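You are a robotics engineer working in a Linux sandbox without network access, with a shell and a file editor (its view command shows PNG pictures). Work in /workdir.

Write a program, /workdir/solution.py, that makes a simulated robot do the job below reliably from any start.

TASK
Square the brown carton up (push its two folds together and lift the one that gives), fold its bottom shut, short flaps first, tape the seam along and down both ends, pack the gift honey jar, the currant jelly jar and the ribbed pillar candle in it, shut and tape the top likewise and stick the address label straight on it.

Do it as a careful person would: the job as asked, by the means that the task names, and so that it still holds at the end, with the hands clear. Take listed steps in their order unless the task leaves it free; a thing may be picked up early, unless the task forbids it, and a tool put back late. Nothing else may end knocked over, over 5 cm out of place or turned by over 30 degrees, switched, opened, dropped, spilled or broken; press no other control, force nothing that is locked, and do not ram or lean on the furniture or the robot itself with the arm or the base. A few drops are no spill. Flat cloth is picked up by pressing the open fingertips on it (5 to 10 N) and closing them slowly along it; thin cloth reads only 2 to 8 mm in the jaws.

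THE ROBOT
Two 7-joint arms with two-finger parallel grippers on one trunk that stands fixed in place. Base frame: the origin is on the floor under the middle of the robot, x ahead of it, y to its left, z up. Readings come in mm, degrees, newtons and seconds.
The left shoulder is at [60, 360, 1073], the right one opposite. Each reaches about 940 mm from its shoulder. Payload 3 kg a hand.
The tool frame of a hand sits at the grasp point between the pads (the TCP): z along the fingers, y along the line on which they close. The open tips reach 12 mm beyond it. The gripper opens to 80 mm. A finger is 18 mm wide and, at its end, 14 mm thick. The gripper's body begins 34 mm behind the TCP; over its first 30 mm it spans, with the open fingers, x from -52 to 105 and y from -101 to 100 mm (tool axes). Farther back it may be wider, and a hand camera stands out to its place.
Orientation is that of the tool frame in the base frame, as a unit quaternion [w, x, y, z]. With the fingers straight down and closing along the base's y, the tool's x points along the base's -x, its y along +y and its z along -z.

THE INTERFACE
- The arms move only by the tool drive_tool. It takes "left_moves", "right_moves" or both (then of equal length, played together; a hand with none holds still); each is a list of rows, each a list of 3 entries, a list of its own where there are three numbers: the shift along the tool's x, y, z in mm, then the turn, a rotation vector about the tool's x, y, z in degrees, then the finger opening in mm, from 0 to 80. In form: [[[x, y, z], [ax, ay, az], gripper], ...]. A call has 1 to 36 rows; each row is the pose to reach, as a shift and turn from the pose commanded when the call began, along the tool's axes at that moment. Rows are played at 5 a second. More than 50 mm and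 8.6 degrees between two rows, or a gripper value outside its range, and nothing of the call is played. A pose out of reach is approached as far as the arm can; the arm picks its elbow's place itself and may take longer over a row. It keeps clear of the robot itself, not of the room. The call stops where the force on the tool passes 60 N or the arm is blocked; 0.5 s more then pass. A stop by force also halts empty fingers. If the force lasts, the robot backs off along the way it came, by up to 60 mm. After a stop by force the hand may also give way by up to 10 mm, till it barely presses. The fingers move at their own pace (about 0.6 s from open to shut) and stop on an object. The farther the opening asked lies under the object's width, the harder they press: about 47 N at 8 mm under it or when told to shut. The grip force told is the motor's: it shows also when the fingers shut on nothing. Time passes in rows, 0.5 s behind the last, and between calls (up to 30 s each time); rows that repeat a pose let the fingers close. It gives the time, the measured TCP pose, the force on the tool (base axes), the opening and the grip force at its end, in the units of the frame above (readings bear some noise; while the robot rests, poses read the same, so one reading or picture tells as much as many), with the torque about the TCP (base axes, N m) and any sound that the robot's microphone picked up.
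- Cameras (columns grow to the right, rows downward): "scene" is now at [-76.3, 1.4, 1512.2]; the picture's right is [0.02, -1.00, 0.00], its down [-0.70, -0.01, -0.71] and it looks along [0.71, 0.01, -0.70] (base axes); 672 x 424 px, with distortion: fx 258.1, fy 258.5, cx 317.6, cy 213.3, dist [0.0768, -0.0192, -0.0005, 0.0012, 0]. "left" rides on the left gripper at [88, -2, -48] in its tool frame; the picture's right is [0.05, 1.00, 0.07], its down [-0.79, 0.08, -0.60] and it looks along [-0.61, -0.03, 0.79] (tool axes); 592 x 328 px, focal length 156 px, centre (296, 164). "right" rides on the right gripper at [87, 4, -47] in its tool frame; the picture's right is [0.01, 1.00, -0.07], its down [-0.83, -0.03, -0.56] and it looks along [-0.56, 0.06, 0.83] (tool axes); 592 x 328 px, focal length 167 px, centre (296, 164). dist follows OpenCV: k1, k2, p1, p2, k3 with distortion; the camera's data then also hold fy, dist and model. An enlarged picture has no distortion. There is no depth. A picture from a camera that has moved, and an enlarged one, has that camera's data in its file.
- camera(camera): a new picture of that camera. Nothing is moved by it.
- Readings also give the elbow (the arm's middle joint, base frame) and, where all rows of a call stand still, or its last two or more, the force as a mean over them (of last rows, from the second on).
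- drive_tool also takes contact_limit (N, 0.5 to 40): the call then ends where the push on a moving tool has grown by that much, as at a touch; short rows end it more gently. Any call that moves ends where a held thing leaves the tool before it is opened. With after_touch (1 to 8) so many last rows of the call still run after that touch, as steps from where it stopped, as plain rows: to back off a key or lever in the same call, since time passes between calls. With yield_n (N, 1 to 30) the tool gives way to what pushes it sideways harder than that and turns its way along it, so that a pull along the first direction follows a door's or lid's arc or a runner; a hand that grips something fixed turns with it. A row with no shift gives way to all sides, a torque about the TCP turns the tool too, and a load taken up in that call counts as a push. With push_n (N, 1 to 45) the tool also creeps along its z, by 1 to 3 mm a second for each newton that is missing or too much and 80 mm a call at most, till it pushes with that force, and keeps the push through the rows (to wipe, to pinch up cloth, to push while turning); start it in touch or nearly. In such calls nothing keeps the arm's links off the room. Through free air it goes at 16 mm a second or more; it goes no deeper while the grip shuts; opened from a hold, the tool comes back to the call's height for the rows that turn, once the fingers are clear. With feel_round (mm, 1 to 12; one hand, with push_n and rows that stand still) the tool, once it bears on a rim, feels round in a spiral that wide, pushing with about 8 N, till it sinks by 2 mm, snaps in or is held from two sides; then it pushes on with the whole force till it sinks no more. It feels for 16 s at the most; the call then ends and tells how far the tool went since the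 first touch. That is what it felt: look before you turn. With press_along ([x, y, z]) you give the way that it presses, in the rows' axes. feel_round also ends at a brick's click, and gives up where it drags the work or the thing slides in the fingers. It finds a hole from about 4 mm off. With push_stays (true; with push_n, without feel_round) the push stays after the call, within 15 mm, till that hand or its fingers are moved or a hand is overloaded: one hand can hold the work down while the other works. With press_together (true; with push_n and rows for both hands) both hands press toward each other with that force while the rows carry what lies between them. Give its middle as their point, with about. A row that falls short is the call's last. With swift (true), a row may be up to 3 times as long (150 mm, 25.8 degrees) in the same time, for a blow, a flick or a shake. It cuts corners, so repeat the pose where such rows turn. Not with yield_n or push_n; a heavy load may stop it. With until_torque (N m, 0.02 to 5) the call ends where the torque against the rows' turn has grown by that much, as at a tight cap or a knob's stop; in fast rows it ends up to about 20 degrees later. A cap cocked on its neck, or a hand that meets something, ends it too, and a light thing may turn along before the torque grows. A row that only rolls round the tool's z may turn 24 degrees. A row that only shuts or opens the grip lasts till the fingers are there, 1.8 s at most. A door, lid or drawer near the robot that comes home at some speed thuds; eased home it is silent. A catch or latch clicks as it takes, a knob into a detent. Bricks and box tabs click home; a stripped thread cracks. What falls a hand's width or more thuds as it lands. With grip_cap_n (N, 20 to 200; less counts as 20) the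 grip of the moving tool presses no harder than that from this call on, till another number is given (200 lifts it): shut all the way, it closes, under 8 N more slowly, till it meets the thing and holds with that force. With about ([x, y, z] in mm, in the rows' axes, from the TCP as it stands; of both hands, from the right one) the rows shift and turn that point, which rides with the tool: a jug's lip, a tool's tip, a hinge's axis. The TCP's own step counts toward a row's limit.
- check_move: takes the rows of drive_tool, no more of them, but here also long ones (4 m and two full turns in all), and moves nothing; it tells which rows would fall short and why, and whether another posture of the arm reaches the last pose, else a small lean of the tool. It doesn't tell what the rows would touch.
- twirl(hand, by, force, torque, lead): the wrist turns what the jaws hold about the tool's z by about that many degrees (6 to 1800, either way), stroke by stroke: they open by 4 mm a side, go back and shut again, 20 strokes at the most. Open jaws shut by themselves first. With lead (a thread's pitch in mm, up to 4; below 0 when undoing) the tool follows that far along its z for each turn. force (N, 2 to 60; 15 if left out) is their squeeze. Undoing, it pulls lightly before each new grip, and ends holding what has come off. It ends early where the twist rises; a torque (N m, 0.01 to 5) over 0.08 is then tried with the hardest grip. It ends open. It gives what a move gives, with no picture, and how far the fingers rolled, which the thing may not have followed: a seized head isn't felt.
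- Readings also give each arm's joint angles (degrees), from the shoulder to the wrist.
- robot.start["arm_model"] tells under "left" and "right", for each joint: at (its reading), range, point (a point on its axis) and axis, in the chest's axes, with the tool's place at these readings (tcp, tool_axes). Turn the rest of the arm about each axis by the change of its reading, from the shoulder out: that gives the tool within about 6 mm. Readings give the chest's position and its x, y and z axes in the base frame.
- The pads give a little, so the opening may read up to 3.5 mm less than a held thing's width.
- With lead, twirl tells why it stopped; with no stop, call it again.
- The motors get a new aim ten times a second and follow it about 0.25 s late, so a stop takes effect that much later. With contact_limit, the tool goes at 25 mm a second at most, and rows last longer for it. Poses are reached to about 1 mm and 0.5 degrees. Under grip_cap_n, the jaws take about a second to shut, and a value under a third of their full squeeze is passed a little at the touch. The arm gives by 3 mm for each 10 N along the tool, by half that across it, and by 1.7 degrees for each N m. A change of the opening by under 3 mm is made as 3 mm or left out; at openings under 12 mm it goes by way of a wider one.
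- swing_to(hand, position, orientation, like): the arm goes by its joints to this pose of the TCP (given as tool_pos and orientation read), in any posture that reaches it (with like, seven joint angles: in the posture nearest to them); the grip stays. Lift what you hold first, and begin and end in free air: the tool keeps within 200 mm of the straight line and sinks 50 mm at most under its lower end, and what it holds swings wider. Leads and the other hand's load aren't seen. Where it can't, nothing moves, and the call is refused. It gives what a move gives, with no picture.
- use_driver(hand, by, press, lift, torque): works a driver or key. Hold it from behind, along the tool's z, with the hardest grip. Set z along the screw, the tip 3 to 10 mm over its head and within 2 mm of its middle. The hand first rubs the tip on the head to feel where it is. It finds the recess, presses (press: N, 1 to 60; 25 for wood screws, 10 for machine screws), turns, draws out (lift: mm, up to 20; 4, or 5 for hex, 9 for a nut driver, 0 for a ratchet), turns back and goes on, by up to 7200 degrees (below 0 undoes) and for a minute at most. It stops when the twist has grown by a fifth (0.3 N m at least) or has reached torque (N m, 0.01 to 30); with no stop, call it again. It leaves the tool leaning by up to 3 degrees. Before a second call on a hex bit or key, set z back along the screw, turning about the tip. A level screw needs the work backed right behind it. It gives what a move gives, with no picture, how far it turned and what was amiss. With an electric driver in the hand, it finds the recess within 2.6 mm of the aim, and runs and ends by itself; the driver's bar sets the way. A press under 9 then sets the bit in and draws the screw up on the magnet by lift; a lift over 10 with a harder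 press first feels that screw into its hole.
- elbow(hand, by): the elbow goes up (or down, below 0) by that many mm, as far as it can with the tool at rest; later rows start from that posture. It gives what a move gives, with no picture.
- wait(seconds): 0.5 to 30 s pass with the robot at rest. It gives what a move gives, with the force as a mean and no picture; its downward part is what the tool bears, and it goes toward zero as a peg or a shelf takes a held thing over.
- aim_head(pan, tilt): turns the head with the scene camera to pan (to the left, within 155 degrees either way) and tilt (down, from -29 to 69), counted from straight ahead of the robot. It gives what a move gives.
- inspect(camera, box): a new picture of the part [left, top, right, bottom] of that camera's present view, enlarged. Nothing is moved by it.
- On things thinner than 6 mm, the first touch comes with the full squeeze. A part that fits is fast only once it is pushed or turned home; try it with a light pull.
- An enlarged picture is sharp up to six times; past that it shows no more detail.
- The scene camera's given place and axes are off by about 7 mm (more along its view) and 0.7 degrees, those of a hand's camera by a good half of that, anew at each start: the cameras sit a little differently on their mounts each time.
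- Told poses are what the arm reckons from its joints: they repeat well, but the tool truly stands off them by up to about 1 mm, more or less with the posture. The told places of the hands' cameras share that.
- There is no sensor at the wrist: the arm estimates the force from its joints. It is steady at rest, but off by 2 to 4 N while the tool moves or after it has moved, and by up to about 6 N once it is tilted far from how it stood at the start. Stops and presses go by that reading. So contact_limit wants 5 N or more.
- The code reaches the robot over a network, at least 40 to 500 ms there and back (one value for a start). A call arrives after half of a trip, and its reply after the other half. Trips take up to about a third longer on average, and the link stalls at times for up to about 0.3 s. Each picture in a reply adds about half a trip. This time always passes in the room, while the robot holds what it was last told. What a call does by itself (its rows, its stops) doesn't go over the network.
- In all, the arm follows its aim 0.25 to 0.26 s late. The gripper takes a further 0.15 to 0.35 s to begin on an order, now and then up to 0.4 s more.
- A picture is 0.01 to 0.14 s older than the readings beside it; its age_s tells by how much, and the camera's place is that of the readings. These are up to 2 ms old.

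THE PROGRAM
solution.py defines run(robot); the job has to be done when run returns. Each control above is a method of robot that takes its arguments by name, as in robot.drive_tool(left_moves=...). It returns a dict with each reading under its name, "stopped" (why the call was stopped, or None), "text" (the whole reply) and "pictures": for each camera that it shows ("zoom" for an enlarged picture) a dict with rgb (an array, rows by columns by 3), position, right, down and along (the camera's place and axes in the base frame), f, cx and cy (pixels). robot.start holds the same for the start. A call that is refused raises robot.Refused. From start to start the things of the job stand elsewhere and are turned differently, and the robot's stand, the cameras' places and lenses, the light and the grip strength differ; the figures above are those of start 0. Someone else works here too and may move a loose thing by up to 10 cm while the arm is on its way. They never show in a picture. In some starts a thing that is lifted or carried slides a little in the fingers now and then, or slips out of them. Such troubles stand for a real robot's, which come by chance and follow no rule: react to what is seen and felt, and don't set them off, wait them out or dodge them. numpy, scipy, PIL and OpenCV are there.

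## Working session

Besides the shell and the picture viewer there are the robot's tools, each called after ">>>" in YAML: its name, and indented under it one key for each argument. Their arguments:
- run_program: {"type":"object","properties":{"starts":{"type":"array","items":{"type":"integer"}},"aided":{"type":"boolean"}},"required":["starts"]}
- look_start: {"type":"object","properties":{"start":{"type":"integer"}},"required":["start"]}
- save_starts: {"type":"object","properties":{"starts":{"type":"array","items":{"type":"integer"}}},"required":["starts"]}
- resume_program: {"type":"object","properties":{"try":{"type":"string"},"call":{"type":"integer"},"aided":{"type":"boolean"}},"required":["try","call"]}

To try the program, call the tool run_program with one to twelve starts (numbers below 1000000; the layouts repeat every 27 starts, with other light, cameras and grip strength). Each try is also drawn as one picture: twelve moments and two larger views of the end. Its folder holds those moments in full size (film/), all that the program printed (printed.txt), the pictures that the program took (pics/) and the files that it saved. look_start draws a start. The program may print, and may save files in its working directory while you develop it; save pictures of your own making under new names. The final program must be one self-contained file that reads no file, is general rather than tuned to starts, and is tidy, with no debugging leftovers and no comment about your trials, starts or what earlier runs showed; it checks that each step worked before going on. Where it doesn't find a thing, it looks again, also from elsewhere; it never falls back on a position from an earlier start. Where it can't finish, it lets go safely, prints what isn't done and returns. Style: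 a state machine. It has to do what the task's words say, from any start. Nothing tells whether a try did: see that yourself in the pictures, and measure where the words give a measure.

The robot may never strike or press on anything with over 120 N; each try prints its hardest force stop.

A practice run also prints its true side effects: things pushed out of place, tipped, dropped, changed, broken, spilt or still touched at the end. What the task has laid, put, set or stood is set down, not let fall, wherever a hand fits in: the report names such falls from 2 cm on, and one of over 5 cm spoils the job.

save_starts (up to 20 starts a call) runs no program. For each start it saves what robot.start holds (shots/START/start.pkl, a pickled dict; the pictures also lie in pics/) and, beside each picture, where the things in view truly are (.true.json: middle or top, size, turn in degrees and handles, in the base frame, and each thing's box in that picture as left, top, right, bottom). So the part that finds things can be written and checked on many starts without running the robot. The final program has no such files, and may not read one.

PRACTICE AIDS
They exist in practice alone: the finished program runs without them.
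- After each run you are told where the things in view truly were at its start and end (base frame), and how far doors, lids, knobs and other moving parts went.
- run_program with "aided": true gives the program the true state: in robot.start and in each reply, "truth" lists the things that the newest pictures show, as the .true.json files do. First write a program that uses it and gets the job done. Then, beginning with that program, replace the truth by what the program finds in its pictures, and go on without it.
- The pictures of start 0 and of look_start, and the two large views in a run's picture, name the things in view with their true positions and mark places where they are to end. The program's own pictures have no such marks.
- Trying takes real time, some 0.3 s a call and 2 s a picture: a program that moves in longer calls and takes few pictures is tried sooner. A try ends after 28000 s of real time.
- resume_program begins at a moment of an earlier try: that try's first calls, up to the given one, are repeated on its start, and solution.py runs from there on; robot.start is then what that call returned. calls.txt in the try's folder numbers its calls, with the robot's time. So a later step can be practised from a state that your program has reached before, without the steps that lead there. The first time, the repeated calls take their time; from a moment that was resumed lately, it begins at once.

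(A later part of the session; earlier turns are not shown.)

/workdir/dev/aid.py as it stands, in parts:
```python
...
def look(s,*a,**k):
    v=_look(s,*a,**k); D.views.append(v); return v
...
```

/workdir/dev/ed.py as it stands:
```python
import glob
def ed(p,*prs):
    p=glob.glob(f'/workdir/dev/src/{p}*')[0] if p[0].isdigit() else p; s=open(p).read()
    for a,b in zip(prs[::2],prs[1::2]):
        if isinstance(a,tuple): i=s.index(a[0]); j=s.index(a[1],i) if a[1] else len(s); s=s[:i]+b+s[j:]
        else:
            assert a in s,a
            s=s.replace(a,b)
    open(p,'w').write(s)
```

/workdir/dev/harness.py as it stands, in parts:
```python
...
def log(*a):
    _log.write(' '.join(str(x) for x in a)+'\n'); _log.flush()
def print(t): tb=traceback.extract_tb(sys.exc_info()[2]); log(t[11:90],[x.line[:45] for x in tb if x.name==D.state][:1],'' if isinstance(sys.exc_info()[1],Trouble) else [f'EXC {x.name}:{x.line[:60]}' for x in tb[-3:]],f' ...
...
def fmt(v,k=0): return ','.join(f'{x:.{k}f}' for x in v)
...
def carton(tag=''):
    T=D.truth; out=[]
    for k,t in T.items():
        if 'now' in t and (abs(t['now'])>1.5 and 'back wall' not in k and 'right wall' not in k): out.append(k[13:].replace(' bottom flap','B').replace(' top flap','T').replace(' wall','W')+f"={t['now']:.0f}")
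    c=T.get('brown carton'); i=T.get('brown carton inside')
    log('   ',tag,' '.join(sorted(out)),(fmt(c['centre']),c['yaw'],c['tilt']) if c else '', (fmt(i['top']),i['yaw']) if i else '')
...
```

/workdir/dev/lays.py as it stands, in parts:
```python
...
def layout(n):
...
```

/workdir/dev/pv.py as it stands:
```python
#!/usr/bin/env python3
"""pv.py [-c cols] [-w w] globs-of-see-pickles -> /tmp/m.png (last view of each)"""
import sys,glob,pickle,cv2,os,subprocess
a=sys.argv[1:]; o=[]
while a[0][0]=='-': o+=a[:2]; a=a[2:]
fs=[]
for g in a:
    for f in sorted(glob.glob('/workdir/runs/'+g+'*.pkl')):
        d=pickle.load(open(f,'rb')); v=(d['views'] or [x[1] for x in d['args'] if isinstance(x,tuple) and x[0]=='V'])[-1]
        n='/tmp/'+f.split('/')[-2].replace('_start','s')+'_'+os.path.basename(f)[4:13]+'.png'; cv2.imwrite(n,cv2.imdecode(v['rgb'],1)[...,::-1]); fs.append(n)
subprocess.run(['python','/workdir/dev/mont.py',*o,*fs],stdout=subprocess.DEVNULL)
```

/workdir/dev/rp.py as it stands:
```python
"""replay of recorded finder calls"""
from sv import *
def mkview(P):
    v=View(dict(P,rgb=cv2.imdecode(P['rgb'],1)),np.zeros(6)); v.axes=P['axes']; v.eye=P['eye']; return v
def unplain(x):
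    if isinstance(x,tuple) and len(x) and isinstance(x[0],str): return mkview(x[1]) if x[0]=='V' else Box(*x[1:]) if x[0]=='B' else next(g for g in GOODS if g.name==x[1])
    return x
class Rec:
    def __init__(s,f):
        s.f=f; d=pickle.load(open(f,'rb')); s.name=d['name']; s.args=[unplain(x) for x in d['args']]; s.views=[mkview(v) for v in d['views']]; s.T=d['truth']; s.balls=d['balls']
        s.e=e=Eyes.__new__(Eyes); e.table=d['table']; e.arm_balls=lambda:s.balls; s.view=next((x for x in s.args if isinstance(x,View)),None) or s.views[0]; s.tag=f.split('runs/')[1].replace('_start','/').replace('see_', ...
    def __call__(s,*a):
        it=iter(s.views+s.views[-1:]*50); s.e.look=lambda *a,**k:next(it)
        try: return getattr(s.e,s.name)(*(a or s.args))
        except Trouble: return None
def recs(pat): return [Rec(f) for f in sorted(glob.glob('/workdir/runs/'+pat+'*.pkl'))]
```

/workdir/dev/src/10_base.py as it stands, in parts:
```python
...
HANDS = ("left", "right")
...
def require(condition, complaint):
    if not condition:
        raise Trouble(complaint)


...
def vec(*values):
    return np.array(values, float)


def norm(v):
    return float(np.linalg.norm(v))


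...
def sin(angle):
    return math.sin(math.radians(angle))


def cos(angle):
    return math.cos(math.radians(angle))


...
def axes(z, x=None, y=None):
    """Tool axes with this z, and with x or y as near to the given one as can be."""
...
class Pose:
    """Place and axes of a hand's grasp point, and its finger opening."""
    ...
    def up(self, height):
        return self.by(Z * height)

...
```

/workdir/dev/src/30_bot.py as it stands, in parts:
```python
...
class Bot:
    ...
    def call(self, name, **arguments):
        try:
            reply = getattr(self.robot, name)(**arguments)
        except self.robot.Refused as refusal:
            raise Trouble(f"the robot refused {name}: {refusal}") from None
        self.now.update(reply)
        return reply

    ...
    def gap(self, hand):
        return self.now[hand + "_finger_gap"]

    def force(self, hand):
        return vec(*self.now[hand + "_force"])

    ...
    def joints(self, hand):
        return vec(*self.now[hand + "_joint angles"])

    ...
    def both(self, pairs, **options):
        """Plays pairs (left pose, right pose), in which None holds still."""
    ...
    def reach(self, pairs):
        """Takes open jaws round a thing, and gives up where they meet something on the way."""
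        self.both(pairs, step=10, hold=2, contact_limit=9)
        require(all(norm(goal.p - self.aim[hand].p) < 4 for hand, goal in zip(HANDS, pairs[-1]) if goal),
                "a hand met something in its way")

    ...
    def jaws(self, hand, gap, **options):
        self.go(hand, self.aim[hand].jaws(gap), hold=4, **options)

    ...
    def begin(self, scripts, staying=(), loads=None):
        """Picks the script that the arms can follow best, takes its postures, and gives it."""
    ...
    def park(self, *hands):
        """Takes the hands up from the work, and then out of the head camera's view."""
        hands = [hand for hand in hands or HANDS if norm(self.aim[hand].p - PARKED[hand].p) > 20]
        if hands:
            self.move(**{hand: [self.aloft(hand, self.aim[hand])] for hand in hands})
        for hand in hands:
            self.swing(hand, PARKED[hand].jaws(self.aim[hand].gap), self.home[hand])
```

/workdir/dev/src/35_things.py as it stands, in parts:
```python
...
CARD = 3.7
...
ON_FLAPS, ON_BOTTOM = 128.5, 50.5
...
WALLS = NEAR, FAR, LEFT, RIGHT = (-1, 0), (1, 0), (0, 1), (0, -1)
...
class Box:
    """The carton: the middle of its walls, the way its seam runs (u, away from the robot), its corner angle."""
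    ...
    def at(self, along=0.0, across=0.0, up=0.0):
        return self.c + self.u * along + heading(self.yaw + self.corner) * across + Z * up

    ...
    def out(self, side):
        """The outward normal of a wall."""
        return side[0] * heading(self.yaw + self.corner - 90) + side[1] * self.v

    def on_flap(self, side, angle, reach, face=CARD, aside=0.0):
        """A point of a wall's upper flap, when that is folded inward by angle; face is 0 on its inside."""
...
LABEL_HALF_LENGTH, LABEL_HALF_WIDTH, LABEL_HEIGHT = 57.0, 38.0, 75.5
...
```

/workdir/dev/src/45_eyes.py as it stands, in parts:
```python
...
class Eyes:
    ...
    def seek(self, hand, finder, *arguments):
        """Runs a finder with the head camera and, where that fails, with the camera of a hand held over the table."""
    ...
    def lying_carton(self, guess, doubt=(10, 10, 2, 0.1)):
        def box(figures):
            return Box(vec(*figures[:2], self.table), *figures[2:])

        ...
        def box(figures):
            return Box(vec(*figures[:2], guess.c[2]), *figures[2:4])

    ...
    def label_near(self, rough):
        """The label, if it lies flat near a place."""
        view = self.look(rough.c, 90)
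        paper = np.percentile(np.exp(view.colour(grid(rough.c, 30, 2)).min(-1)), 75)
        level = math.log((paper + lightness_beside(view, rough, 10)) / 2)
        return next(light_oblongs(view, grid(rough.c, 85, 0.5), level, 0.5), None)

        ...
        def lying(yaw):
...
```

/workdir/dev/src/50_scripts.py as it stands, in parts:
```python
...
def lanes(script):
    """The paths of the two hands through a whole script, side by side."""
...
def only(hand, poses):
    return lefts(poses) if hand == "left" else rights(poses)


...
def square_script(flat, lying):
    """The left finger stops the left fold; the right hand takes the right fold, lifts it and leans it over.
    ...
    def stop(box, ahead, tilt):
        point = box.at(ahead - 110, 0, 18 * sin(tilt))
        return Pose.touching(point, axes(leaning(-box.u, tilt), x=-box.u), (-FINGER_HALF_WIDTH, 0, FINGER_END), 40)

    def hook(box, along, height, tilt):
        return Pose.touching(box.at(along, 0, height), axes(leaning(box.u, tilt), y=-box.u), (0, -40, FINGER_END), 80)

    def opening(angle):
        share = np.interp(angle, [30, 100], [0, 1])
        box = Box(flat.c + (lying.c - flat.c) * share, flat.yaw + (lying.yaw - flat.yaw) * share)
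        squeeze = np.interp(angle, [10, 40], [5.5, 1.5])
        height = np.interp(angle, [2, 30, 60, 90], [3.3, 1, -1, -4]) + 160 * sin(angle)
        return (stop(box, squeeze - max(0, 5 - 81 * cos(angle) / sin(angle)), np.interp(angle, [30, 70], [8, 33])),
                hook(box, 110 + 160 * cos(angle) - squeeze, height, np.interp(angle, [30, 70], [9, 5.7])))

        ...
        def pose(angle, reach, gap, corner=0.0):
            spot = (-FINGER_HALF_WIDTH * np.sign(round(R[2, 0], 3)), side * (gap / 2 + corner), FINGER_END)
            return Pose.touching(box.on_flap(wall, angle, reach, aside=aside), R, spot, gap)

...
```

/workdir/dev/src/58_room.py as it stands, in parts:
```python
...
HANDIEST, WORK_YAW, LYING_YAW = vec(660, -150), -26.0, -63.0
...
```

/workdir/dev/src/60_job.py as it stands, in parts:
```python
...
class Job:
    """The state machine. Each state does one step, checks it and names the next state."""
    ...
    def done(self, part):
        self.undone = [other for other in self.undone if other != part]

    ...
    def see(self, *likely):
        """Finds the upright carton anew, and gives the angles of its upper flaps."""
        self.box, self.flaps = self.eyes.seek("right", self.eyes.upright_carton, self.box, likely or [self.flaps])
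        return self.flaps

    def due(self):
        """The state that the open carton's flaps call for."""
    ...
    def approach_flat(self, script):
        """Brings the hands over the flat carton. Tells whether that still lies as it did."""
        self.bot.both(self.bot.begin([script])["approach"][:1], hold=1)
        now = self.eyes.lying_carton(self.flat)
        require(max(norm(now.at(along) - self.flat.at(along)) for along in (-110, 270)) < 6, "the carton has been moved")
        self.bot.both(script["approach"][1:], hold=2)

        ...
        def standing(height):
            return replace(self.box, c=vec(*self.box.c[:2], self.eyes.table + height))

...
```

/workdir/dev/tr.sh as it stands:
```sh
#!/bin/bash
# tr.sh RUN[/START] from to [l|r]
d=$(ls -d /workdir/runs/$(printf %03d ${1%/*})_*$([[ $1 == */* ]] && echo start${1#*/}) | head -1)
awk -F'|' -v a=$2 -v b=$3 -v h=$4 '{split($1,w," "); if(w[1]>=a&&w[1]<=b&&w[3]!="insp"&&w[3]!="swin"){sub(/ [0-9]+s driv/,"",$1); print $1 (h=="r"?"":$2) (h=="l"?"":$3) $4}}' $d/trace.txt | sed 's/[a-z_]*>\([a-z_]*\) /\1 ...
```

View /tmp/m.png

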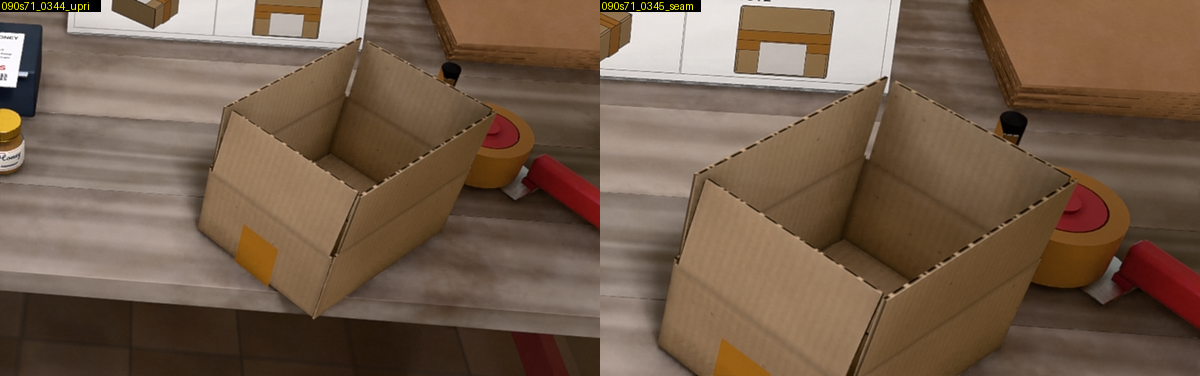

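```bash
cd /workdir/dev && ./tr.sh 90/61 541 552 l | cut -c1-130;  ./tr.sh 90/61 582 592 l | cut -c1-130; grep -A4 -E "^=(make_room|take_label)" ../runs/090_start61/log.txt | cut -c1-120; cat src/57_label.py; ls ../runs/090_start61/see_05[4-9]*; python pv.py -c 3 -w 420 '090_start61/see_0541' '090_start61/see_0548' '090_start61/see_0582'  '090_start61/see_0590'
```

```text
543 take_label approach l* 774,63,845 F1,0,2 T0.2,0.4,-0.2 g50.2/0 
544 reach reach l* 812,54,844 F0,0,1 T0.1,0.2,-0.1 g50.2/0 
545 jaws l* 812,55,845 F0,2,3 T0.1,0.3,-0.3 g0/16 
546 take_label peel l* 828,52,964 F0,2,0 T0.1,0.2,-0.3 g0/16 
547 take_label carry l* 669,-105,966 F0,0,0 T0.1,0.1,-0.2 g0/16 
549 stick_label lay l* 642,-90,883 F0,0,2 T0.2,0.2,0.2 g0/16 
550 stick_label>swing left l 642,-90,884 F-1,0,2 T0.2,0.2,0.2 g0/16 
552 stick_label approach l* 642,-90,884 F0,0,1 T0.2,0.3,-0.1 g0/16 
583 take_label>swing l* 400,450,1300 F-1,0,2 T0.1,-0.1,-0.1 g49.9/0 
585 take_label approach l* 787,59,845 F0,2,1 T0,0.2,-0.1 g49.9/0 
586 reach reach l* 825,51,846 F2,1,1 T-0.1,0.4,-0.2 g49.9/0 
587 jaws l* 826,51,845 F0,1,2 T0.1,0.2,-0.1 g0.3/46 
588 take_label peel l* 841,47,965 F1,0,1 T0.1,0.2,-0.2 g0.3/46 
589 take_label carry l* 670,-104,967 F2,0,0 T0.3,0.2,-0.2 g0.3/47 
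591 stick_label lay l* 644,-90,884 F0,2,3 T0.3,0.2,0 g0.3/47 
=make_room@539
=take_label@541
=stick_label@548
=check_label@576
   upri 672,-148,-29,92 [nan,nan,nan,nan] tilt 90 e -3,1,0,-0 [90,90,88,89] fit 0.46
check_label: the label does not lie flat on the lid ['require(label, "the label does not lie flat o']  @578
=make_room@580
=take_label@582
=stick_label@590
=check_label@615
   upri 674,-148,-29,92 [nan,nan,nan,nan] tilt 90 e -3,2,0,-0 [90,90,88,89] fit 0.48
   label on lid -3,-0,0 turn -0.3


# ---------------------------------------------------------------- the label
# Its place is given as a Box: its middle, and the way from its free end to the end that rests on the feeder.

OVERHANG, PINCHED = 28.5, 15.0


def label_place(box):
    return Box(box.at(-5, 38, LID), box.yaw)


def shove_script(box, travel):
    """The open right hand draws the shut carton to the right by its left wall."""
    def fingers(travel):
        point = box.at(0, HALF_WIDTH - travel, LID - 28)
        return Pose.touching(point, axes(-Z, x=-box.v), (FINGER_HALF_WIDTH, 0, FINGER_END), 56)

    return {"approach": rights([fingers(-10).up(60)]),
            "push": rights([fingers(-10), fingers(travel)]),
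            "leave": rights([fingers(travel - 10), fingers(travel - 10).up(70)])}


def label_script(label, place):
    """The left hand, pointing down and ahead, peels the label off its feeder and brings it down on its place."""
    def pinch(label):
        R = axes(label.u * cos(40) - Z * sin(40), x=label.v)
        return Pose.touching(label.at(OVERHANG - LABEL_HALF_LENGTH), R, (0, 0, FINGER_END + OVERHANG - PINCHED), 0)

    take, lay = pinch(label).up(5), pinch(place)
    laid = lay.by(place.u * 3 + Z * 17)
    return {"approach": lefts([take.by(Z * 80 - label.u * 45).jaws(50), take.by(-label.u * 40).jaws(50)]),
            "reach": lefts([take.jaws(50)]),
            "peel": lefts([take.by(Z * 50 + label.u * 16), take.by(Z * 120 + label.u * 16)]),
            "carry": lefts([lay.by(place.u * 34 + Z * 100)]),
            "lay": lefts([lay.by(place.u * ahead + Z * up) for ahead, up in ((34, 70), (18, 52), (7, 32))] + [laid]),
            "let go": lefts([laid.by(-place.u * 35).jaws(10)]),
            "leave": lefts([laid.by(Z * 30 - place.u * 80 + place.v * 90).jaws(10), laid.by(Z * 100 - place.u * 90 + place.v * 220).jaws(10)])}


def dab_script(place, lean, labelling):
    """The right hand presses the label on from its far end to the near one; the left lets go after the first dab."""
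    def finger(along):
        R = axes(leaning(place.u, lean), x=place.u)
        return Pose.touching(place.at(along), R, (FINGER_HALF_WIDTH, 0, FINGER_END), 24)

    return {"approach": [(labelling["lay"][-1][0], finger(44).by(Z * 90 + place.u * 30)), (None, finger(44).up(12))],
            "first dab": rights([finger(44)]),
            "let go": labelling["let go"] + labelling["leave"],
            "dabs": rights([finger(along) for along in (14, -14, -44)])}
../runs/090_start61/see_0541_label_.pkl
../runs/090_start61/see_0548_label_near_.pkl
../runs/090_start61/see_0577_upright_carton_.pkl
../runs/090_start61/see_0578_label_near_.pkl
../runs/090_start61/see_0582_label_.pkl
../runs/090_start61/see_0590_label_near_.pkl
```

View /tmp/m.png

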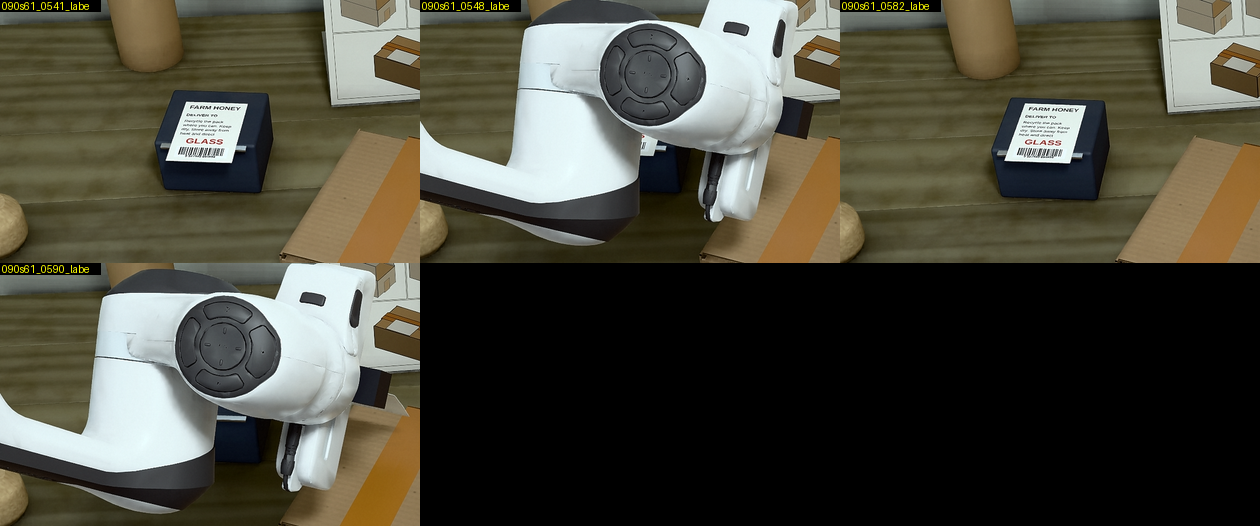

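```bash
cd /workdir/dev && cat > t15.py <<'EOF'
import rp,sys
from sv import *
for r in rp.recs(sys.argv[1]+'/see_0[4-9]*_label_.'):
    t=r.T.get('address label'); f=r.T.get('label feeder')
    if not t: continue
    rough=Box(vec(*t['centre'][:2],r.e.table+LABEL_HEIGHT),t['yaw']+90)
    b=r.e.label_near(rough)
    print(r.tag[1:11], t['centre'], round(r.e.table+LABEL_HEIGHT,1), b and np.round(b.c[:2]-rough.c[:2],1), end='; ')
EOF
python t15.py '090_*'; echo; for d in ../runs/090_* ../runs/089_*; do grep -E "take_label>jaws" $d/trace.txt | sed -E 's/.*l\* [-0-9,]* F[-0-9,]* T[-0-9.,]* (g[0-9./]*) .*/\1/' | tr '\n' ' '; done; grep -n "def bear" -B32 -A18 src/30_bot.py
```

```text
g0/43 g0.2/31 g0.4/36 g0.2/43 g0.2/36 g0/16 g0.3/46 g0.4/14 g0.4/51 g0.2/34 g0.5/18 g0.2/40 g0.3/39 g0.4/41 g0.3/44 g0.3/44 g0.3/60 105-        return self.move(**{hand: list(path)}, **options)
106-
107-    def both(self, pairs, **options):
108-        """Plays pairs (left pose, right pose), in which None holds still."""
109-        paths = {}
110-        for hand, poses in zip(HANDS, zip(*pairs)):
111-            if any(poses):
112-                last = self.aim[hand]
113-                paths[hand] = [last := pose or last for pose in poses]
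114-        return self.move(**paths, **options)
115-
116-    def gently(self, pairs, limit=26):
117-        """Plays pairs slowly, and gives up where a hand meets more resistance than limit."""
118-        if self.both(pairs, step=10, hold=2, contact_limit=limit):
119-            raise Trouble("a hand met something in its way")
120-
121-    def reach(self, pairs):
122-        """Takes open jaws round a thing, and gives up where they meet something on the way."""
123-        self.both(pairs, step=10, hold=2, contact_limit=9)
124-        require(all(norm(goal.p - self.aim[hand].p) < 4 for hand, goal in zip(HANDS, pairs[-1]) if goal),
125-                "a hand met something in its way")
126-
127-    def shift(self, hand, by, **options):
128-        return self.go(hand, self.aim[hand].by(by), **options)
129-
130-    def jaws(self, hand, gap, **options):
131-        self.go(hand, self.aim[hand].jaws(gap), hold=4, **options)
132-
133-    def touch(self, hand, by, limit=5):
134-        """Feels its way along a shift till it touches something. Tells whether it did."""
135-        return self.shift(hand, by, step=3, contact_limit=limit)
136-
137:    def bear(self, hand, push):
138-        """Presses down on what the hand already touches, till it does so with this force."""
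139-        for _ in range(7):
140-            missing = push - self.force(hand)[2]
141-            if abs(missing) < 4:
142-                return
143-            self.shift(hand, -Z * np.clip(0.35 * missing, -4, 6), step=3, hold=2)
144-        raise Trouble(f"the {hand} hand finds nothing firm to press on")
145-
146-    def aloft(self, hand, pose):
147-        """A pose above this one, nearer to the shoulder and clear of the other hand, from where the arm can swing."""
148-        shoulder = self.arms[hand].points[1]
149-        out = (pose.p - shoulder) * vec(1, 1, 0)
150-        p = pose.p - out * max(0.0, 1 - 580 / norm(out))
151-        y = max(p[1], 120) if hand == "left" else min(p[1], -230)
152-        return replace(pose, p=vec(p[0], y, max(p[2], self.floor + 270)))
153-
154-    def plan(self, choices, staying=(), loads=None):
155-        """The best of several ways {hand: path}, whose paths run side by side.
```

```bash
cd /workdir/dev && cat rp.py | cut -c1-220; sed -i "s/_label_\.'/_label'/; s/^    t=r.T.get/    if r.name!='label': continue\n    t=r.T.get/" t15.py; python t15.py '090_*'
```

```text
"""replay of recorded finder calls"""
from sv import *
def mkview(P):
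    v=View(dict(P,rgb=cv2.imdecode(P['rgb'],1)),np.zeros(6)); v.axes=P['axes']; v.eye=P['eye']; return v
def unplain(x):
    if isinstance(x,tuple) and len(x) and isinstance(x[0],str): return mkview(x[1]) if x[0]=='V' else Box(*x[1:]) if x[0]=='B' else next(g for g in GOODS if g.name==x[1])
    return x
class Rec:
    def __init__(s,f):
        s.f=f; d=pickle.load(open(f,'rb')); s.name=d['name']; s.args=[unplain(x) for x in d['args']]; s.views=[mkview(v) for v in d['views']]; s.T=d['truth']; s.balls=d['balls']
        s.e=e=Eyes.__new__(Eyes); e.table=d['table']; e.arm_balls=lambda:s.balls; s.view=next((x for x in s.args if isinstance(x,View)),None) or s.views[0]; s.tag=f.split('runs/')[1].replace('_start','/').replace('see_',
    def __call__(s,*a):
        it=iter(s.views+s.views[-1:]*50); s.e.look=lambda *a,**k:next(it)
        try: return getattr(s.e,s.name)(*(a or s.args))
        except Trouble: return None
def recs(pat): return [Rec(f) for f in sorted(glob.glob('/workdir/runs/'+pat+'*.pkl'))]Traceback (most recent call last):
  File "/workdir/dev/t15.py", line 8, in <module>
    b=r.e.label_near(rough)
  File "<string>", line 966, in label_near
  File "<string>", line 826, in look
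AttributeError: 'Eyes' object has no attribute 'camera'
```

```bash
cd /workdir/dev && sed -i "s/b=r.e.label_near(rough)/b=r()/" t15.py; python t15.py '090_*'
```

```text
90/54/0528 [835.0, 16.0, 818.0] 818.5 [-0.2 -0.1]; 90/54/0538 [835.0, 16.0, 818.0] 818.5 [-0.1 -0.2]; 90/55/0599 [831.0, 14.0, 819.0] 818.8 [-1.9 -0.7]; 90/56/0545 [849.0, 10.0, 825.0] 824.8 [0.3 0.4]; 90/59/0561 [830.0, 26.0, 823.0] 823.5 [-1.6 -0.6]; 90/60/0583 [871.0, -102.0, 822.0] 821.5 [-0.8 -0.1]; 90/60/0593 [871.0, -102.0, 822.0] 821.5 [-1.  -0.3]; 90/61/0541 [861.0, 44.0, 823.0] 823.6 [-1.4 -0.2]; 90/61/0582 [873.0, 41.0, 823.0] 823.6 [-1.3 -0.2]; 90/63/0520 [903.0, 125.0, 805.0] 806.0 [-1.9 -0.4]; 90/66/0509 [793.0, -45.0, 822.0] 822.6 [ 0. -1.]; 90/66/0519 [793.0, -45.0, 822.0] 822.6 [ 0.1 -1. ]; 90/67/0601 [782.0, -66.0, 813.0] 813.3 [-0.4 -0.9]; 90/67/0611 [782.0, -66.0, 813.0] 813.3 [-0.2 -0.9]; 90/73/0536 [803.0, 31.0, 808.0] 806.9 [-0.8 -0.5]; 
```

```bash
cd /workdir/dev && cat > e1.py <<'EOF'
from ed import ed
ed('50', '''box.at(ahead - 110, 0, 18 * sin(tilt))''', '''box.at(ahead - 110, 0, 1.2 + 18 * sin(tilt))''',
'''    over_folds = [(stop(flat, -15, 8).up(lift), hook(flat, 282, 8.9 + lift, 9)) for lift in (110, 25, 0.2)]
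''', '''    along, height = 110 + 160 * cos(flat.corner), 3.3 + 160 * sin(flat.corner)
    over_folds = [(stop(flat, -15, 8).up(lift), hook(flat, along + 12, height + lift, 9)) for lift in (110, 25, 0.2)]
''',
'''[(stop(flat, 4, 8), hook(flat, 265, 8.9, 9))],
            "give": [opening(angle) for angle in (5, 10, 15, 20, 30)],
            "open": [opening(angle) for angle in (40, 50, 60, 70, 80, 90, 100, 108)],''',
'''[(stop(flat, 4, 8), hook(flat, along - 5, height, 9))],
            "give": [opening(max(angle, flat.corner)) for angle in (5, 10, 15, 20, 30)],
            "open": [opening(max(angle, flat.corner)) for angle in (40, 50, 60, 70, 80, 90, 100, 108)],''',
'''def spread_script(''', '''def drag_script(hand, found, goal, wall, side):
    """A hand pinches an upright flap, and draws the carton from where it is found to its goal."""
    def pinch(box):
        return Pose(box.on_flap(wall, 0, 70, CARD / 2), axes(-Z, y=side * box.out(wall)), 0)

    return {"approach": only(hand, [pinch(found).up(55).jaws(56)]),
            "straddle": only(hand, [pinch(found).jaws(56)]),
            "draw": only(hand, [pinch(found).up(4), pinch(goal).up(4), pinch(goal)]),
            "leave": only(hand, [pinch(goal).up(70).jaws(44)])}


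def spread_script(''')
ed('45', '''    def lying_carton(self, guess, doubt=(10, 10, 2, 0.1)):
''', '''    def lying_carton(self, guess, doubt=(10, 10, 2, 0.1), other_corners=()):
''', '''                               [(*guess.c[:2], guess.yaw, guess.corner)], doubt))''',
'''                               [(*guess.c[:2], guess.yaw, corner) for corner in (guess.corner, *other_corners)], doubt))''',
'''    def label_near(self, rough):''', '''    def label_near(self, rough, camera=None):''',
'''self.look(rough.c, 90)''', '''self.look(rough.c, 90, camera)''')
ed('60', '''"square": "feel_table", "stand_up": "find_tube",''', '''"square": "find_fold", "stand_up": "find_tube", "fetch_carton": "find_carton",''',
('''        self.lying = self.eyes.seek("right", self.eyes.lying_carton, replace(lying, corner=80)''', '''    def stand_up'''),
'''        self.lying = self.eyes.seek("right", self.eyes.lying_carton, replace(lying, corner=80), (15, 15, 6, 12))
        require(55 < self.lying.corner < 105 and abs(self.lying.yaw - lying.yaw) < 25, "the carton has not opened")
        return "stand_up"

    def find_fold(self):
        """Looks how far a broken-off try has opened the carton."""
        eyes = self.eyes
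        with suppress(Trouble):
            found = eyes.lying_carton(replace(self.flat, corner=30), (15, 15, 6, 6), (2, 15, 45, 60, 80))
            if found.corner > 6 and eyes.fit > 0.42:
                self.flat = self.lying = found
                return "stand_up" if found.corner > 55 else "square"
        return "survey"

''',
'''        if right > -45 or (self.bottom_shut and left > -40):''',
'''        if norm((self.box.c - self.layout.spot)[:2]) > 65 or abs(self.box.yaw + self.box.corner - 90 - WORK_YAW) > 19:
            return "fetch_carton"
        if right > -45 or (self.bottom_shut and left > -40):''',
'''        self.done("squaring the carton")
        return "spread"''', '''        self.done("squaring the carton")
        return self.due()''',
'''standing(ON_FLAPS)):
            return "spread"''', '''standing(ON_FLAPS)):
            return self.due()''',
'''    def spread(self):
        bot, found = self.bot, self.box
        self.box = Box(vec(*self.layout.spot[:2], found.c[2]), WORK_YAW + 90 - found.corner, found.corner)
''', '''    def on_spot(self):
        """The carton as it should stand for the work on its flaps."""
        return replace(self.box, c=vec(*self.layout.spot[:2], self.box.c[2]), yaw=WORK_YAW + 90 - self.box.corner)

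    def fetch_carton(self):
        bot, walls = self.bot, [wall for wall, angle in zip(WALLS, self.flaps) if abs(angle) < 14]
        script = bot.begin([drag_script(hand, self.box, self.on_spot(), wall, side)
                            for wall in walls[::-1] for hand in HANDS[::-1] for side in (1, -1)])
        hand, = lanes(script)
        bot.both(script["approach"])
        bot.reach(script["straddle"])
        bot.jaws(hand, 0, grip_cap_n=25)
        require(bot.gap(hand) > 2, "the flap is not in the jaws")
        self.box = self.on_spot()
        bot.both(script["draw"], step=10, hold=2)
        bot.jaws(hand, 44)
        bot.both(script["leave"], step=20)
        bot.park()
        self.see()
        return self.due()

    def spread(self):
        bot, found, self.box = self.bot, self.box, self.on_spot()
''',
'''        bot.both(script["peel"], step=6, hold=1)
        bot.both(script["carry"], step=20, hold=2)
        require(not self.eyes.label_near(self.label), "the label has stayed on its feeder")
''', '''        bot.both(script["peel"], step=6, hold=2)
        require(not self.eyes.label_near(self.label, "left"), "the label has stayed on its feeder")
        bot.both(script["carry"], step=20, hold=2)
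''')
EOF
python e1.py; for d in ../runs/090_* ../runs/089_*; do grep -A2 -E "^=find_(tube|side_up)" $d/log.txt | grep upri | awk '{printf "%s ",$2}'; grep -A1 -E "^=spread" $d/log.txt | grep upri | head -1| awk '{printf "(%s) | ",$2}'; done; cat aid.py | cut -c1-200
```

```text
676,-146,-26,88 694,-191,-15,92 (673,-148,-20,88) | 652,-145,-26,88 677,-184,-14,92 (653,-147,-19,88) | 653,-146,-26,88 680,-188,-16,92 (653,-148,-20,88) | 665,-145,-26,88 703,-182,-15,92 (663,-146,-19,88) | 662,-176,-26,88 692,-218,-16,92 (661,-177,-19,88) | 658,-146,-26,88 678,-184,-15,92 (655,-149,-22,88) | 682,-146,-26,88 705,-183,-14,92 (680,-147,-19,88) | 655,-164,-26,88 684,-205,-15,92 (652,-167,-19,88) | 652,-186,-26,88 676,-224,-14,92 (649,-187,-19,88) | 681,-144,-26,88 689,-249,-47,92 (678,-146,-18,88) | 673,-143,-26,88 694,-184,-16,92 (672,-149,-20,88) | 654,-144,-26,88 669,-145,-28,92 669,-145,-28,88 673,-182,-12,92 (649,-146,-20,88) | 664,-143,-26,88 688,-185,-14,92 (663,-147,-20,88) | 663,-145,-26,88 687,-185,-14,92 (659,-147,-19,88) | 672,-145,-26,88 696,-184,-14,92 (671,-146,-18,88) | 672,-145,-26,88 (668,-147,-19,88) | 657,-139,-26,88 672,-186,-15,92 (649,-148,-21,88) | 668,-139,-26,88 (660,-147,-19,88) | 666,-176,-26,88 680,-214,-16,92 (664,-178,-20,88) | 679,-140,-26,88 702,-183,-14,92 (683,-144,-27,88) | 676,-144,-26,88 691,-182,-14,92 (670,-147,-20,88) | 663,-147,-26,88 698,-182,-14,92 (664,-146,-21,88) | def true_upright(guess,flaps,bottom):
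    T=D.truth; th=corner_truth()
    if 'brown carton inside' in T: c=T['brown carton inside']; p=vec(*c['top'])
    else: c=T['brown carton']; p=min((vec(*c['centre'])+k*81.5*heading(c['yaw']+90) for k in(1,-1)),key=lambda q:norm(q-guess.c))
    p=p+heading(c['yaw'])*163*cos(th)/2; p[2]=guess.c[2]
    names=[f'brown carton {w} {"bottom" if bottom else "top"} flap' for w in(('left','right','back','front') if bottom else('left','right','front','back'))]
    return Box(p,guess.yaw+wrap(c['yaw']-guess.yaw,180),th if bottom else 180-th),vec(*[T[n]['now'] if n in T else np.nan for n in names]),T['brown carton']['tilt']
def cmp(name,s,a,r):
    T=D.truth
    if name=='lying_carton':
        c=T['brown carton inside']; t=Box(Box(vec(*c['top']),c['yaw']).at(0,42,-83),c['yaw'],corner_truth())
        return f'{fmt(t.c[:2])},{t.yaw:.0f},{t.corner:.0f}'+(f' e {fmt(r.c-t.c)},{r.yaw-t.yaw:.0f},{r.corner-t.corner:.0f}' if r else ''),None
    if name=='upright_carton':
        a=(a[0],a[1][0]); t,f,tilt=true_upright(a[0],a[1],a[0].c[2]>s.table+100); bad=not r or norm(r[0].c-t.c)>7 or abs(r[0].yaw-t.yaw)>3 or np.nanmax(np.r_[0,abs(r[1]-f)])>12
        return f'{fmt(t.c[:2])},{t.yaw:.0f},{t.corner:.0f} [{fmt(f)}]'+(f' tilt {tilt}' if 3<abs(tilt)<177 else '')+(f' e {fmt((r[0].c-t.c)[:2])},{r[0].yaw-t.yaw:.0f},{r[0].corner-t.corner:.0f} [{fmt(
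    if name[:4]=='good':
        a=(0,*a)
        t=next(t for k,t in T.items() if a[1].name in k); p=vec(*t['centre'][:2],a[2][2])
        return f'{a[1].name[:3]} '+(f'e {fmt((r-p)[:2])}' if r is not None else str(t['centre'])+str(t['tilt'])),None
    t=T['address label' if name=='label' else 'red tape gun']
    return f'e {fmt((r.c-t["centre"])[:2])},{wrap(r.yaw-t["yaw"],90):.0f}',None
_fit=fit_slabs
def fit_slabs(*a):
    r=_fit(*a); D.fit=r[1]; return r
_look=Eyes.look
def look(s,*a,**k):
    v=_look(s,*a,**k); D.views.append(v); return v
Eyes.look=look; D.views=[]; D.fit=0
def packv(v): return dict(v.picture,rgb=cv2.imencode('.png',v.picture['rgb'])[1],axes=v.axes,eye=v.eye)
def plain(x): return ('V',packv(x)) if isinstance(x,View) else ('B',x.c,x.yaw,x.corner) if isinstance(x,Box) else ('G',x.name) if isinstance(x,Good) else x
def watch(name):
    f=getattr(Eyes,name)
    def g(s,*a,**k):
        D.views=[]; r=err=sub=None; D.fit=0
        try: r=f(s,*a,**k)
        except Trouble as e: err=e
        try: txt,sub=cmp(name,s,a,r)
        except Exception as e: b=r[0] if isinstance(r,tuple) else r; txt=f'? {fmt(b.c[:2])},{b.yaw:.0f},{b.corner:.0f}' if isinstance(b,Box) else '?'; txt+=f' [{fmt(r[1])}]' if isinstance(r,tuple) els
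        small=' e ' in ' '+txt and name!='upright_carton' and max(abs(float(x)) for x in txt.split('e ')[-1].split(',')[:4])<(9 if name=='good_near' else 5) and not (name[0:2]=='ly' and r.corner>9)
        if not small and not (name=='gun' and r): log(f'   {name[:4]} {txt}'+(f' fit {D.fit:.2f}' if D.fit else '')+(' FAIL' if err else '')+(f' BAD@{D.n}' if sub else ''))
        pickle.dump(dict(name=name,args=[plain(x) for x in a],views=[packv(v) for v in D.views],table=s.table,balls=s.arm_balls(),truth=D.truth),open(f'see_{D.n:04d}_{name}_{a[0].name[:3] if name[:4]=
        if err: raise err
        return r
    setattr(Eyes,name,g)
for _n in('lying_carton','upright_carton','label','gun','good','good_near'): watch(_n)
_cal=Eyes.calibrate
def calibrate(s,cam,si):
    r=_cal(s,cam,si); log('   cal',cam,r,len(si),fmt(s.mounts[cam],1)); return r
Eyes.calibrate=calibrate
def watch2(name):
    f=getattr(Eyes,name)
    def g(s,*a,**k):
        D.views=[]; r=f(s,*a,**k)
        if D.state=='check_label' and r: log(f'   label on lid {fmt(turn(Z,-a[0].yaw)@(r.c-a[0].c))} turn {wrap(r.yaw-a[0].yaw,180):.1f}')
        if name!='label_near' or D.state[-5:]=='label': pickle.dump(dict(name=name,args=[plain(x) for x in a],views=[packv(v) for v in D.views],table=s.table,balls=s.arm_balls(),truth=D.truth),open(f'
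        return r
    setattr(Eyes,name,g)
for _n in('is_shut','seam_is_taped','end_is_taped','label_near'): watch2(_n)
_fg=Eyes.fallen_good
def fallen_good(s,good,*a):
    r=_fg(s,good,*a); t=[t for k,t in D.truth.items() if good.name in k]
    log('   fallen',fmt(r.c),r.yaw,[(x['centre'],x['yaw'],x['tilt']) for x in t]); return r
Eyes.fallen_good=fallen_good
```

```bash
cd /workdir/dev && cat > e1.py <<'EOF'
from ed import ed
ed('60', '''        if norm((self.box.c - self.layout.spot)[:2]) > 65 or abs(self.box.yaw + self.box.corner - 90 - WORK_YAW) > 19:
            return "fetch_carton"
''', '''        if norm(self.box.c - self.on_spot().c) > 75 or not -14 < self.box.yaw - self.on_spot().yaw < 22:
            return "fetch_carton"
''', '''        require(self.due() != "spread", "the long flaps have not stayed open")''', '''        require(self.due() != "spread", "the long flaps have not stayed open")''')
EOF
python e1.py; python b.py -r 90/58 153 -f find_fold -s spread -v square; cat b.py | head -30
```

```text
resume 090_start58 call 153
ok
#!/usr/bin/env python3
"""b.py [-r run state] [-s stop] [-v st1,st2(=2)] [-n (no aid)] : build the dev solution.py"""
import sys,glob,base64,os,py_compile
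a=sys.argv[1:]; saved=[]; first=''; stop=''; verb={}; aid=True
while a:
    if a[0]=='-r':
        rn,_,sn=a[1].partition('/'); d=glob.glob('/workdir/runs/%03d_*%s'%(int(rn),sn and 'start'+sn))[0]; f=sorted(glob.glob(f'{d}/st_*{a[2]}.pkl' if not a[2].isdigit() else f'{d}/st_{int(a[2]):04d}_*.pkl'))[-1]
        saved.append(base64.b64encode(open(f,'rb').read()).decode()); print('resume',os.path.basename(d),'call',int(os.path.basename(f).split('_')[1])); a=a[3:]
    elif a[0]=='-s': stop=a[1]; a=a[2:]
    elif a[0]=='-v': verb={x.split('=')[0]:int((x+'=1').split('=')[1]) for x in a[1].split(',')}; a=a[2:]
    elif a[0]=='-f': first=a[1]; a=a[2:]
    elif a[0]=='-n': aid=False; a=a[1:]
src=''.join(open(f).read() for f in sorted(glob.glob('/workdir/dev/src/*.py')))+open('/workdir/dev/harness.py').read()
if aid: src+=open('/workdir/dev/aid.py').read()
if os.path.exists('/workdir/dev/x.py'): src+=open('/workdir/dev/x.py').read()
open('/workdir/solution.py','w').write(src+f'SAVED={saved!r}; STOP_AT={stop!r}; START={first!r}; VERBOSE={verb!r}\n'); py_compile.compile('/workdir/solution.py',doraise=True)
from lint import lint
print(lint(open('/workdir/solution.py').read()) or 'ok')
```

>>> resume_program:
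  try: "090_start58"
  call: 153
  aided: true

```text
start 58: the program ran to its end; ended at 306 s after 17 calls; force stops 3, the hardest at 60 N; side effects: none; picture: runs/091_start58/film.png
truly, at the start (base frame, mm): gift honey jar middle [625.0, 153.0, 775.0], turned -2.0 degrees; brown carton inside top [665.0, -223.0, 823.0], turned -73.0 degrees; currant jelly jar middle [647.0, 36.0, 775.0], turned -65.0 degrees; ribbed pillar candle middle [747.0, 155.0, 770.0], turned -5.0 degrees; address label middle [799.0, 15.0, 815.0], turned -82.0 degrees; brown carton left bottom flap middle [615.0, -207.0, 748.0], turned to 0.0 degrees (shut 90.0, open 0.0); brown carton front bottom flap middle [620.0, -237.0, 742.0], turned to 0.0 degrees (shut 90.0, open 0.0); brown carton back bottom flap middle [668.0, -389.0, 751.0], turned to 0.0 degrees (shut 90.0, open 0.0); parcel string ball middle [755.0, 330.0, 770.0], turned -30.0 degrees; label feeder middle [825.0, 19.0, 777.0], turned -82.0 degrees; brown carton left wall middle [696.0, -181.0, 748.0], turned to 2.0 degrees (shut 90.0, open 0.0)
truly, at the end (base frame, mm): brown carton middle [574.0, -179.0, 742.0], turned -60.0 degrees; gift honey jar middle [581.0, 210.0, 775.0], turned -2.0 degrees; brown carton inside top [537.0, -200.0, 823.0], turned -60.0 degrees; currant jelly jar middle [654.0, 167.0, 775.0], turned -65.0 degrees; ribbed pillar candle middle [747.0, 155.0, 770.0], turned -5.0 degrees; address label middle [799.0, 15.0, 815.0], turned -82.0 degrees
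truly, parts that move: brown carton left bottom flap turns from 90 (shut) to 0 (open) degrees: 0 at the start, 0 to 0.4 on the way, 0.4 at the end; brown carton front bottom flap turns from 90 (shut) to 0 (open) degrees: 0 at the start, 0 to 0.6 on the way, 0.2 at the end; brown carton back bottom flap turns from 90 (shut) to 0 (open) degrees: 0 at the start, -1 to 0 on the way, -0.7 at the end; brown carton left wall turns from 90 (shut) to 0 (open) degrees: 2 at the start, 2 to 73.3 on the way, 13.3 at the end; brown carton left top flap turns from 90 (shut) to 0 (open) degrees: 0 at the start, -1.4 to 0 on the way, -0.8 at the end; brown carton back wall turns from 90 (shut) to 0 (open) degrees: 178 at the start, 106.7 to 178 on the way, 166.7 at the end; brown carton back top flap turns from 90 (shut) to 0 (open) degrees: 0 at the start, -0.6 to 0 on the way, -0.4 at the end; brown carton front top flap turns from 90 (shut) to 0 (open) degrees: 1.1 at the start, 1 to 3.1 on the way, 1 at the end
```

```bash
cd /workdir/dev && cut -c1-200 ../runs/091_start58/log.txt; cut -c1-260 ../runs/091_start58/trace.txt | head -12; ls ../runs/091_start58/film; python pv.py -c 2 -w 600 '091_start58/see_'
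```

```text
=find_fold@153
   lyin 630,-127,-62,88 e 0,0,-0,0,-69 fit 0.19
=square@154
   plan 0/1 margin 20
 [157] approach_flat:2 l 567,-8,864 F-2,-0,-0 g40 r 742,-334,923 F1,1,-1 g80
   lyin 630,-127,-62,18 e 0,1,-0,1,1 fit 0.42
 [159] approach_flat:5 l 567,-8,779 F-2,0,0 g40 r 742,-333,838 F2,-0,-1 g80
 [160] square:4 l 566,-7,754 F-1,0,0 g40 r 742,-333,813 F-1,-1,-0 g80
 [161] square:5 l 574,-20,754 F-8,12,5 g40 r 736,-323,816 F4,-8,-1 g80
 [162] square:6 l 575,-20,754 F-5,9,3 g40 r 731,-313,842 F4,-6,0 g80
 [163] square:7 l 582,-33,754 F-6,2,2 g40 r 717,-291,890 F1,-1,-2 g80 STOP  row 7 (left hand): the force on the tool passed its limit at 60 N (the rea
square: stopped in row 7 (left hand): the force on the tool passed its limit at ['bot.both(script["open"], step=12, hold=1)']  @163
 [165] back_off:12 l 581,-34,885 F-1,0,-0 g40 r 717,-291,1020 F1,-1,-3 g80
 [166] park:4 l 522,120,1069 F-2,0,0 g40 r 637,-300,1069 F1,0,-1 g80 heard: thud
== end @168 t=306
    end  ('574,-179,742', -60.0, 0) ('537,-200,823', -60.0)
154 0s insp find_fold>lying_carton  | | 
155 279s swin square>approach_flat>begin>swing approach | l* 529,120,1070 F-1,-1,0 T0.2,-0.1,0.1 g40.1/0 | r 400,-450,1300 F1,-1,-1 T0.1,0.1,0 g79.9/0 | 
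156 281s swin square>approach_flat>begin>swing approach | l 529,120,1070 F0,1,0 T0,-0.1,0.1 g40.1/0 | r* 640,-339,1069 F1,-1,0 T0.1,-0.1,0.1 g79.9/0 | 
157 284s driv square>approach_flat approach | l* 567,-8,864 F-2,0,0 T0.3,-0.4,0.1 g40.1/0 | r* 742,-334,923 F1,1,-1 T-0.2,0,0 g79.9/0 | stops so far: 2, the hardest at 60 N
158 0s insp quare>approach_flat>lying_carton  | | 
159 287s driv square>approach_flat approach | l* 567,-8,779 F-2,0,0 T0.1,-0.3,0.1 g40.1/0 | r* 742,-333,838 F2,0,-1 T0,0.1,0.1 g79.9/0 | stops so far: 2, the hardest at 60 N
160 288s driv square land | l* 566,-7,754 F-1,0,0 T0.2,-0.2,0.3 g40.1/0 | r* 742,-333,813 F-1,-1,0 T0.1,-0.1,-0.1 g79.9/0 | stops so far: 2, the hardest at 60 N
161 290s driv square squeeze | l* 574,-20,754 F-8,12,5 T-0.1,0,-0.1 g40.3/1 | r* 736,-323,816 F4,-8,-1 T-0.1,-0.2,0.1 g79.9/0 | stops so far: 2, the hardest at 60 N
162 292s driv square give | l* 575,-20,754 F-5,9,3 T-0.1,0,-0.1 g40.3/0 | r* 731,-313,842 F4,-6,0 T-0.2,0,-0.1 g79.9/1 | stops so far: 2, the hardest at 60 N
163 294s driv square open | l* 582,-33,754 F-6,2,2 T0.1,-0.1,0.1 g40.1/0 | r* 717,-291,890 F1,-1,-2 T-0.1,0,0.1 g79.9/0 | stops so far: 3, the hardest at 60 N stopped in row 7 (left hand): the force on the tool passed its limit at 60 N (the readings are from a
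164 296s wait back_off  | l 582,-34,754 F-2,1,0 T0,-0.1,0 g40.1/0 | r 717,-291,890 F1,-1,-2 T0,0,0.2 g79.9/0 | 
165 298s driv back_off  | l* 581,-34,885 F-1,0,0 T-0.1,-0.4,-0.1 g40.1/0 | r* 717,-291,1020 F1,-1,-3 T0.1,0,0.1 g79.9/0 | stops so far: 3, the hardest at 60 N
00_0s.png
01_18s.png
02_41s.png
03_66s.png
04_84s.png
05_103s.png
06_121s.png
07_154s.png
08_187s.png
09_237s.png
10_279s.png
11_306s.png
```

View /tmp/m.png

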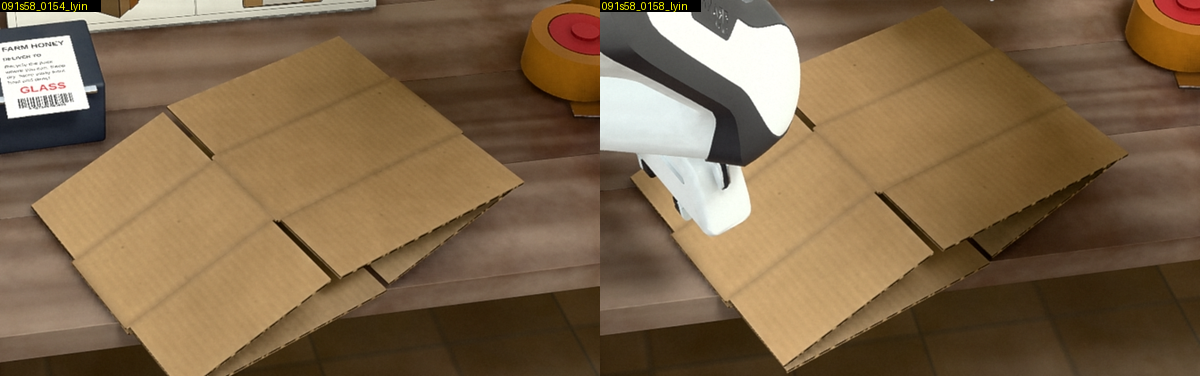

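```bash
cd /workdir/dev && cat > x.py <<'EOF'

def square(self):
    bot, lying = self.bot, self.opening.lying
    script = square_script(self.flat, lying)
    log(self.eyes.table, self.layout.edge, self.flat, lying)
    self.approach_flat(script)
    def show(t): log(t, fmt(bot.pose('left').p,1), fmt(bot.force('left')), bot.joints('left'), bot.now['left_elbow'], '|', bot.joints('right'))
    bot.both(script["land"], step=8, hold=1); show('land')
    bot.both(script["squeeze"], step=5, hold=2); show('sq')
    bot.both(script["give"], step=12, hold=1); show('give')
    for i,p in enumerate(script["open"]):
        bot.call('camera',camera='left')
        try: bot.both([p], step=12, hold=1)
        finally: show(i)
    bot.call('camera',camera='scene')
    return 'end'
Job.square=square
EOF
python b.py -r 90/58 153 -f find_fold -s spread
```

```text
resume 090_start58 call 153
ok
```

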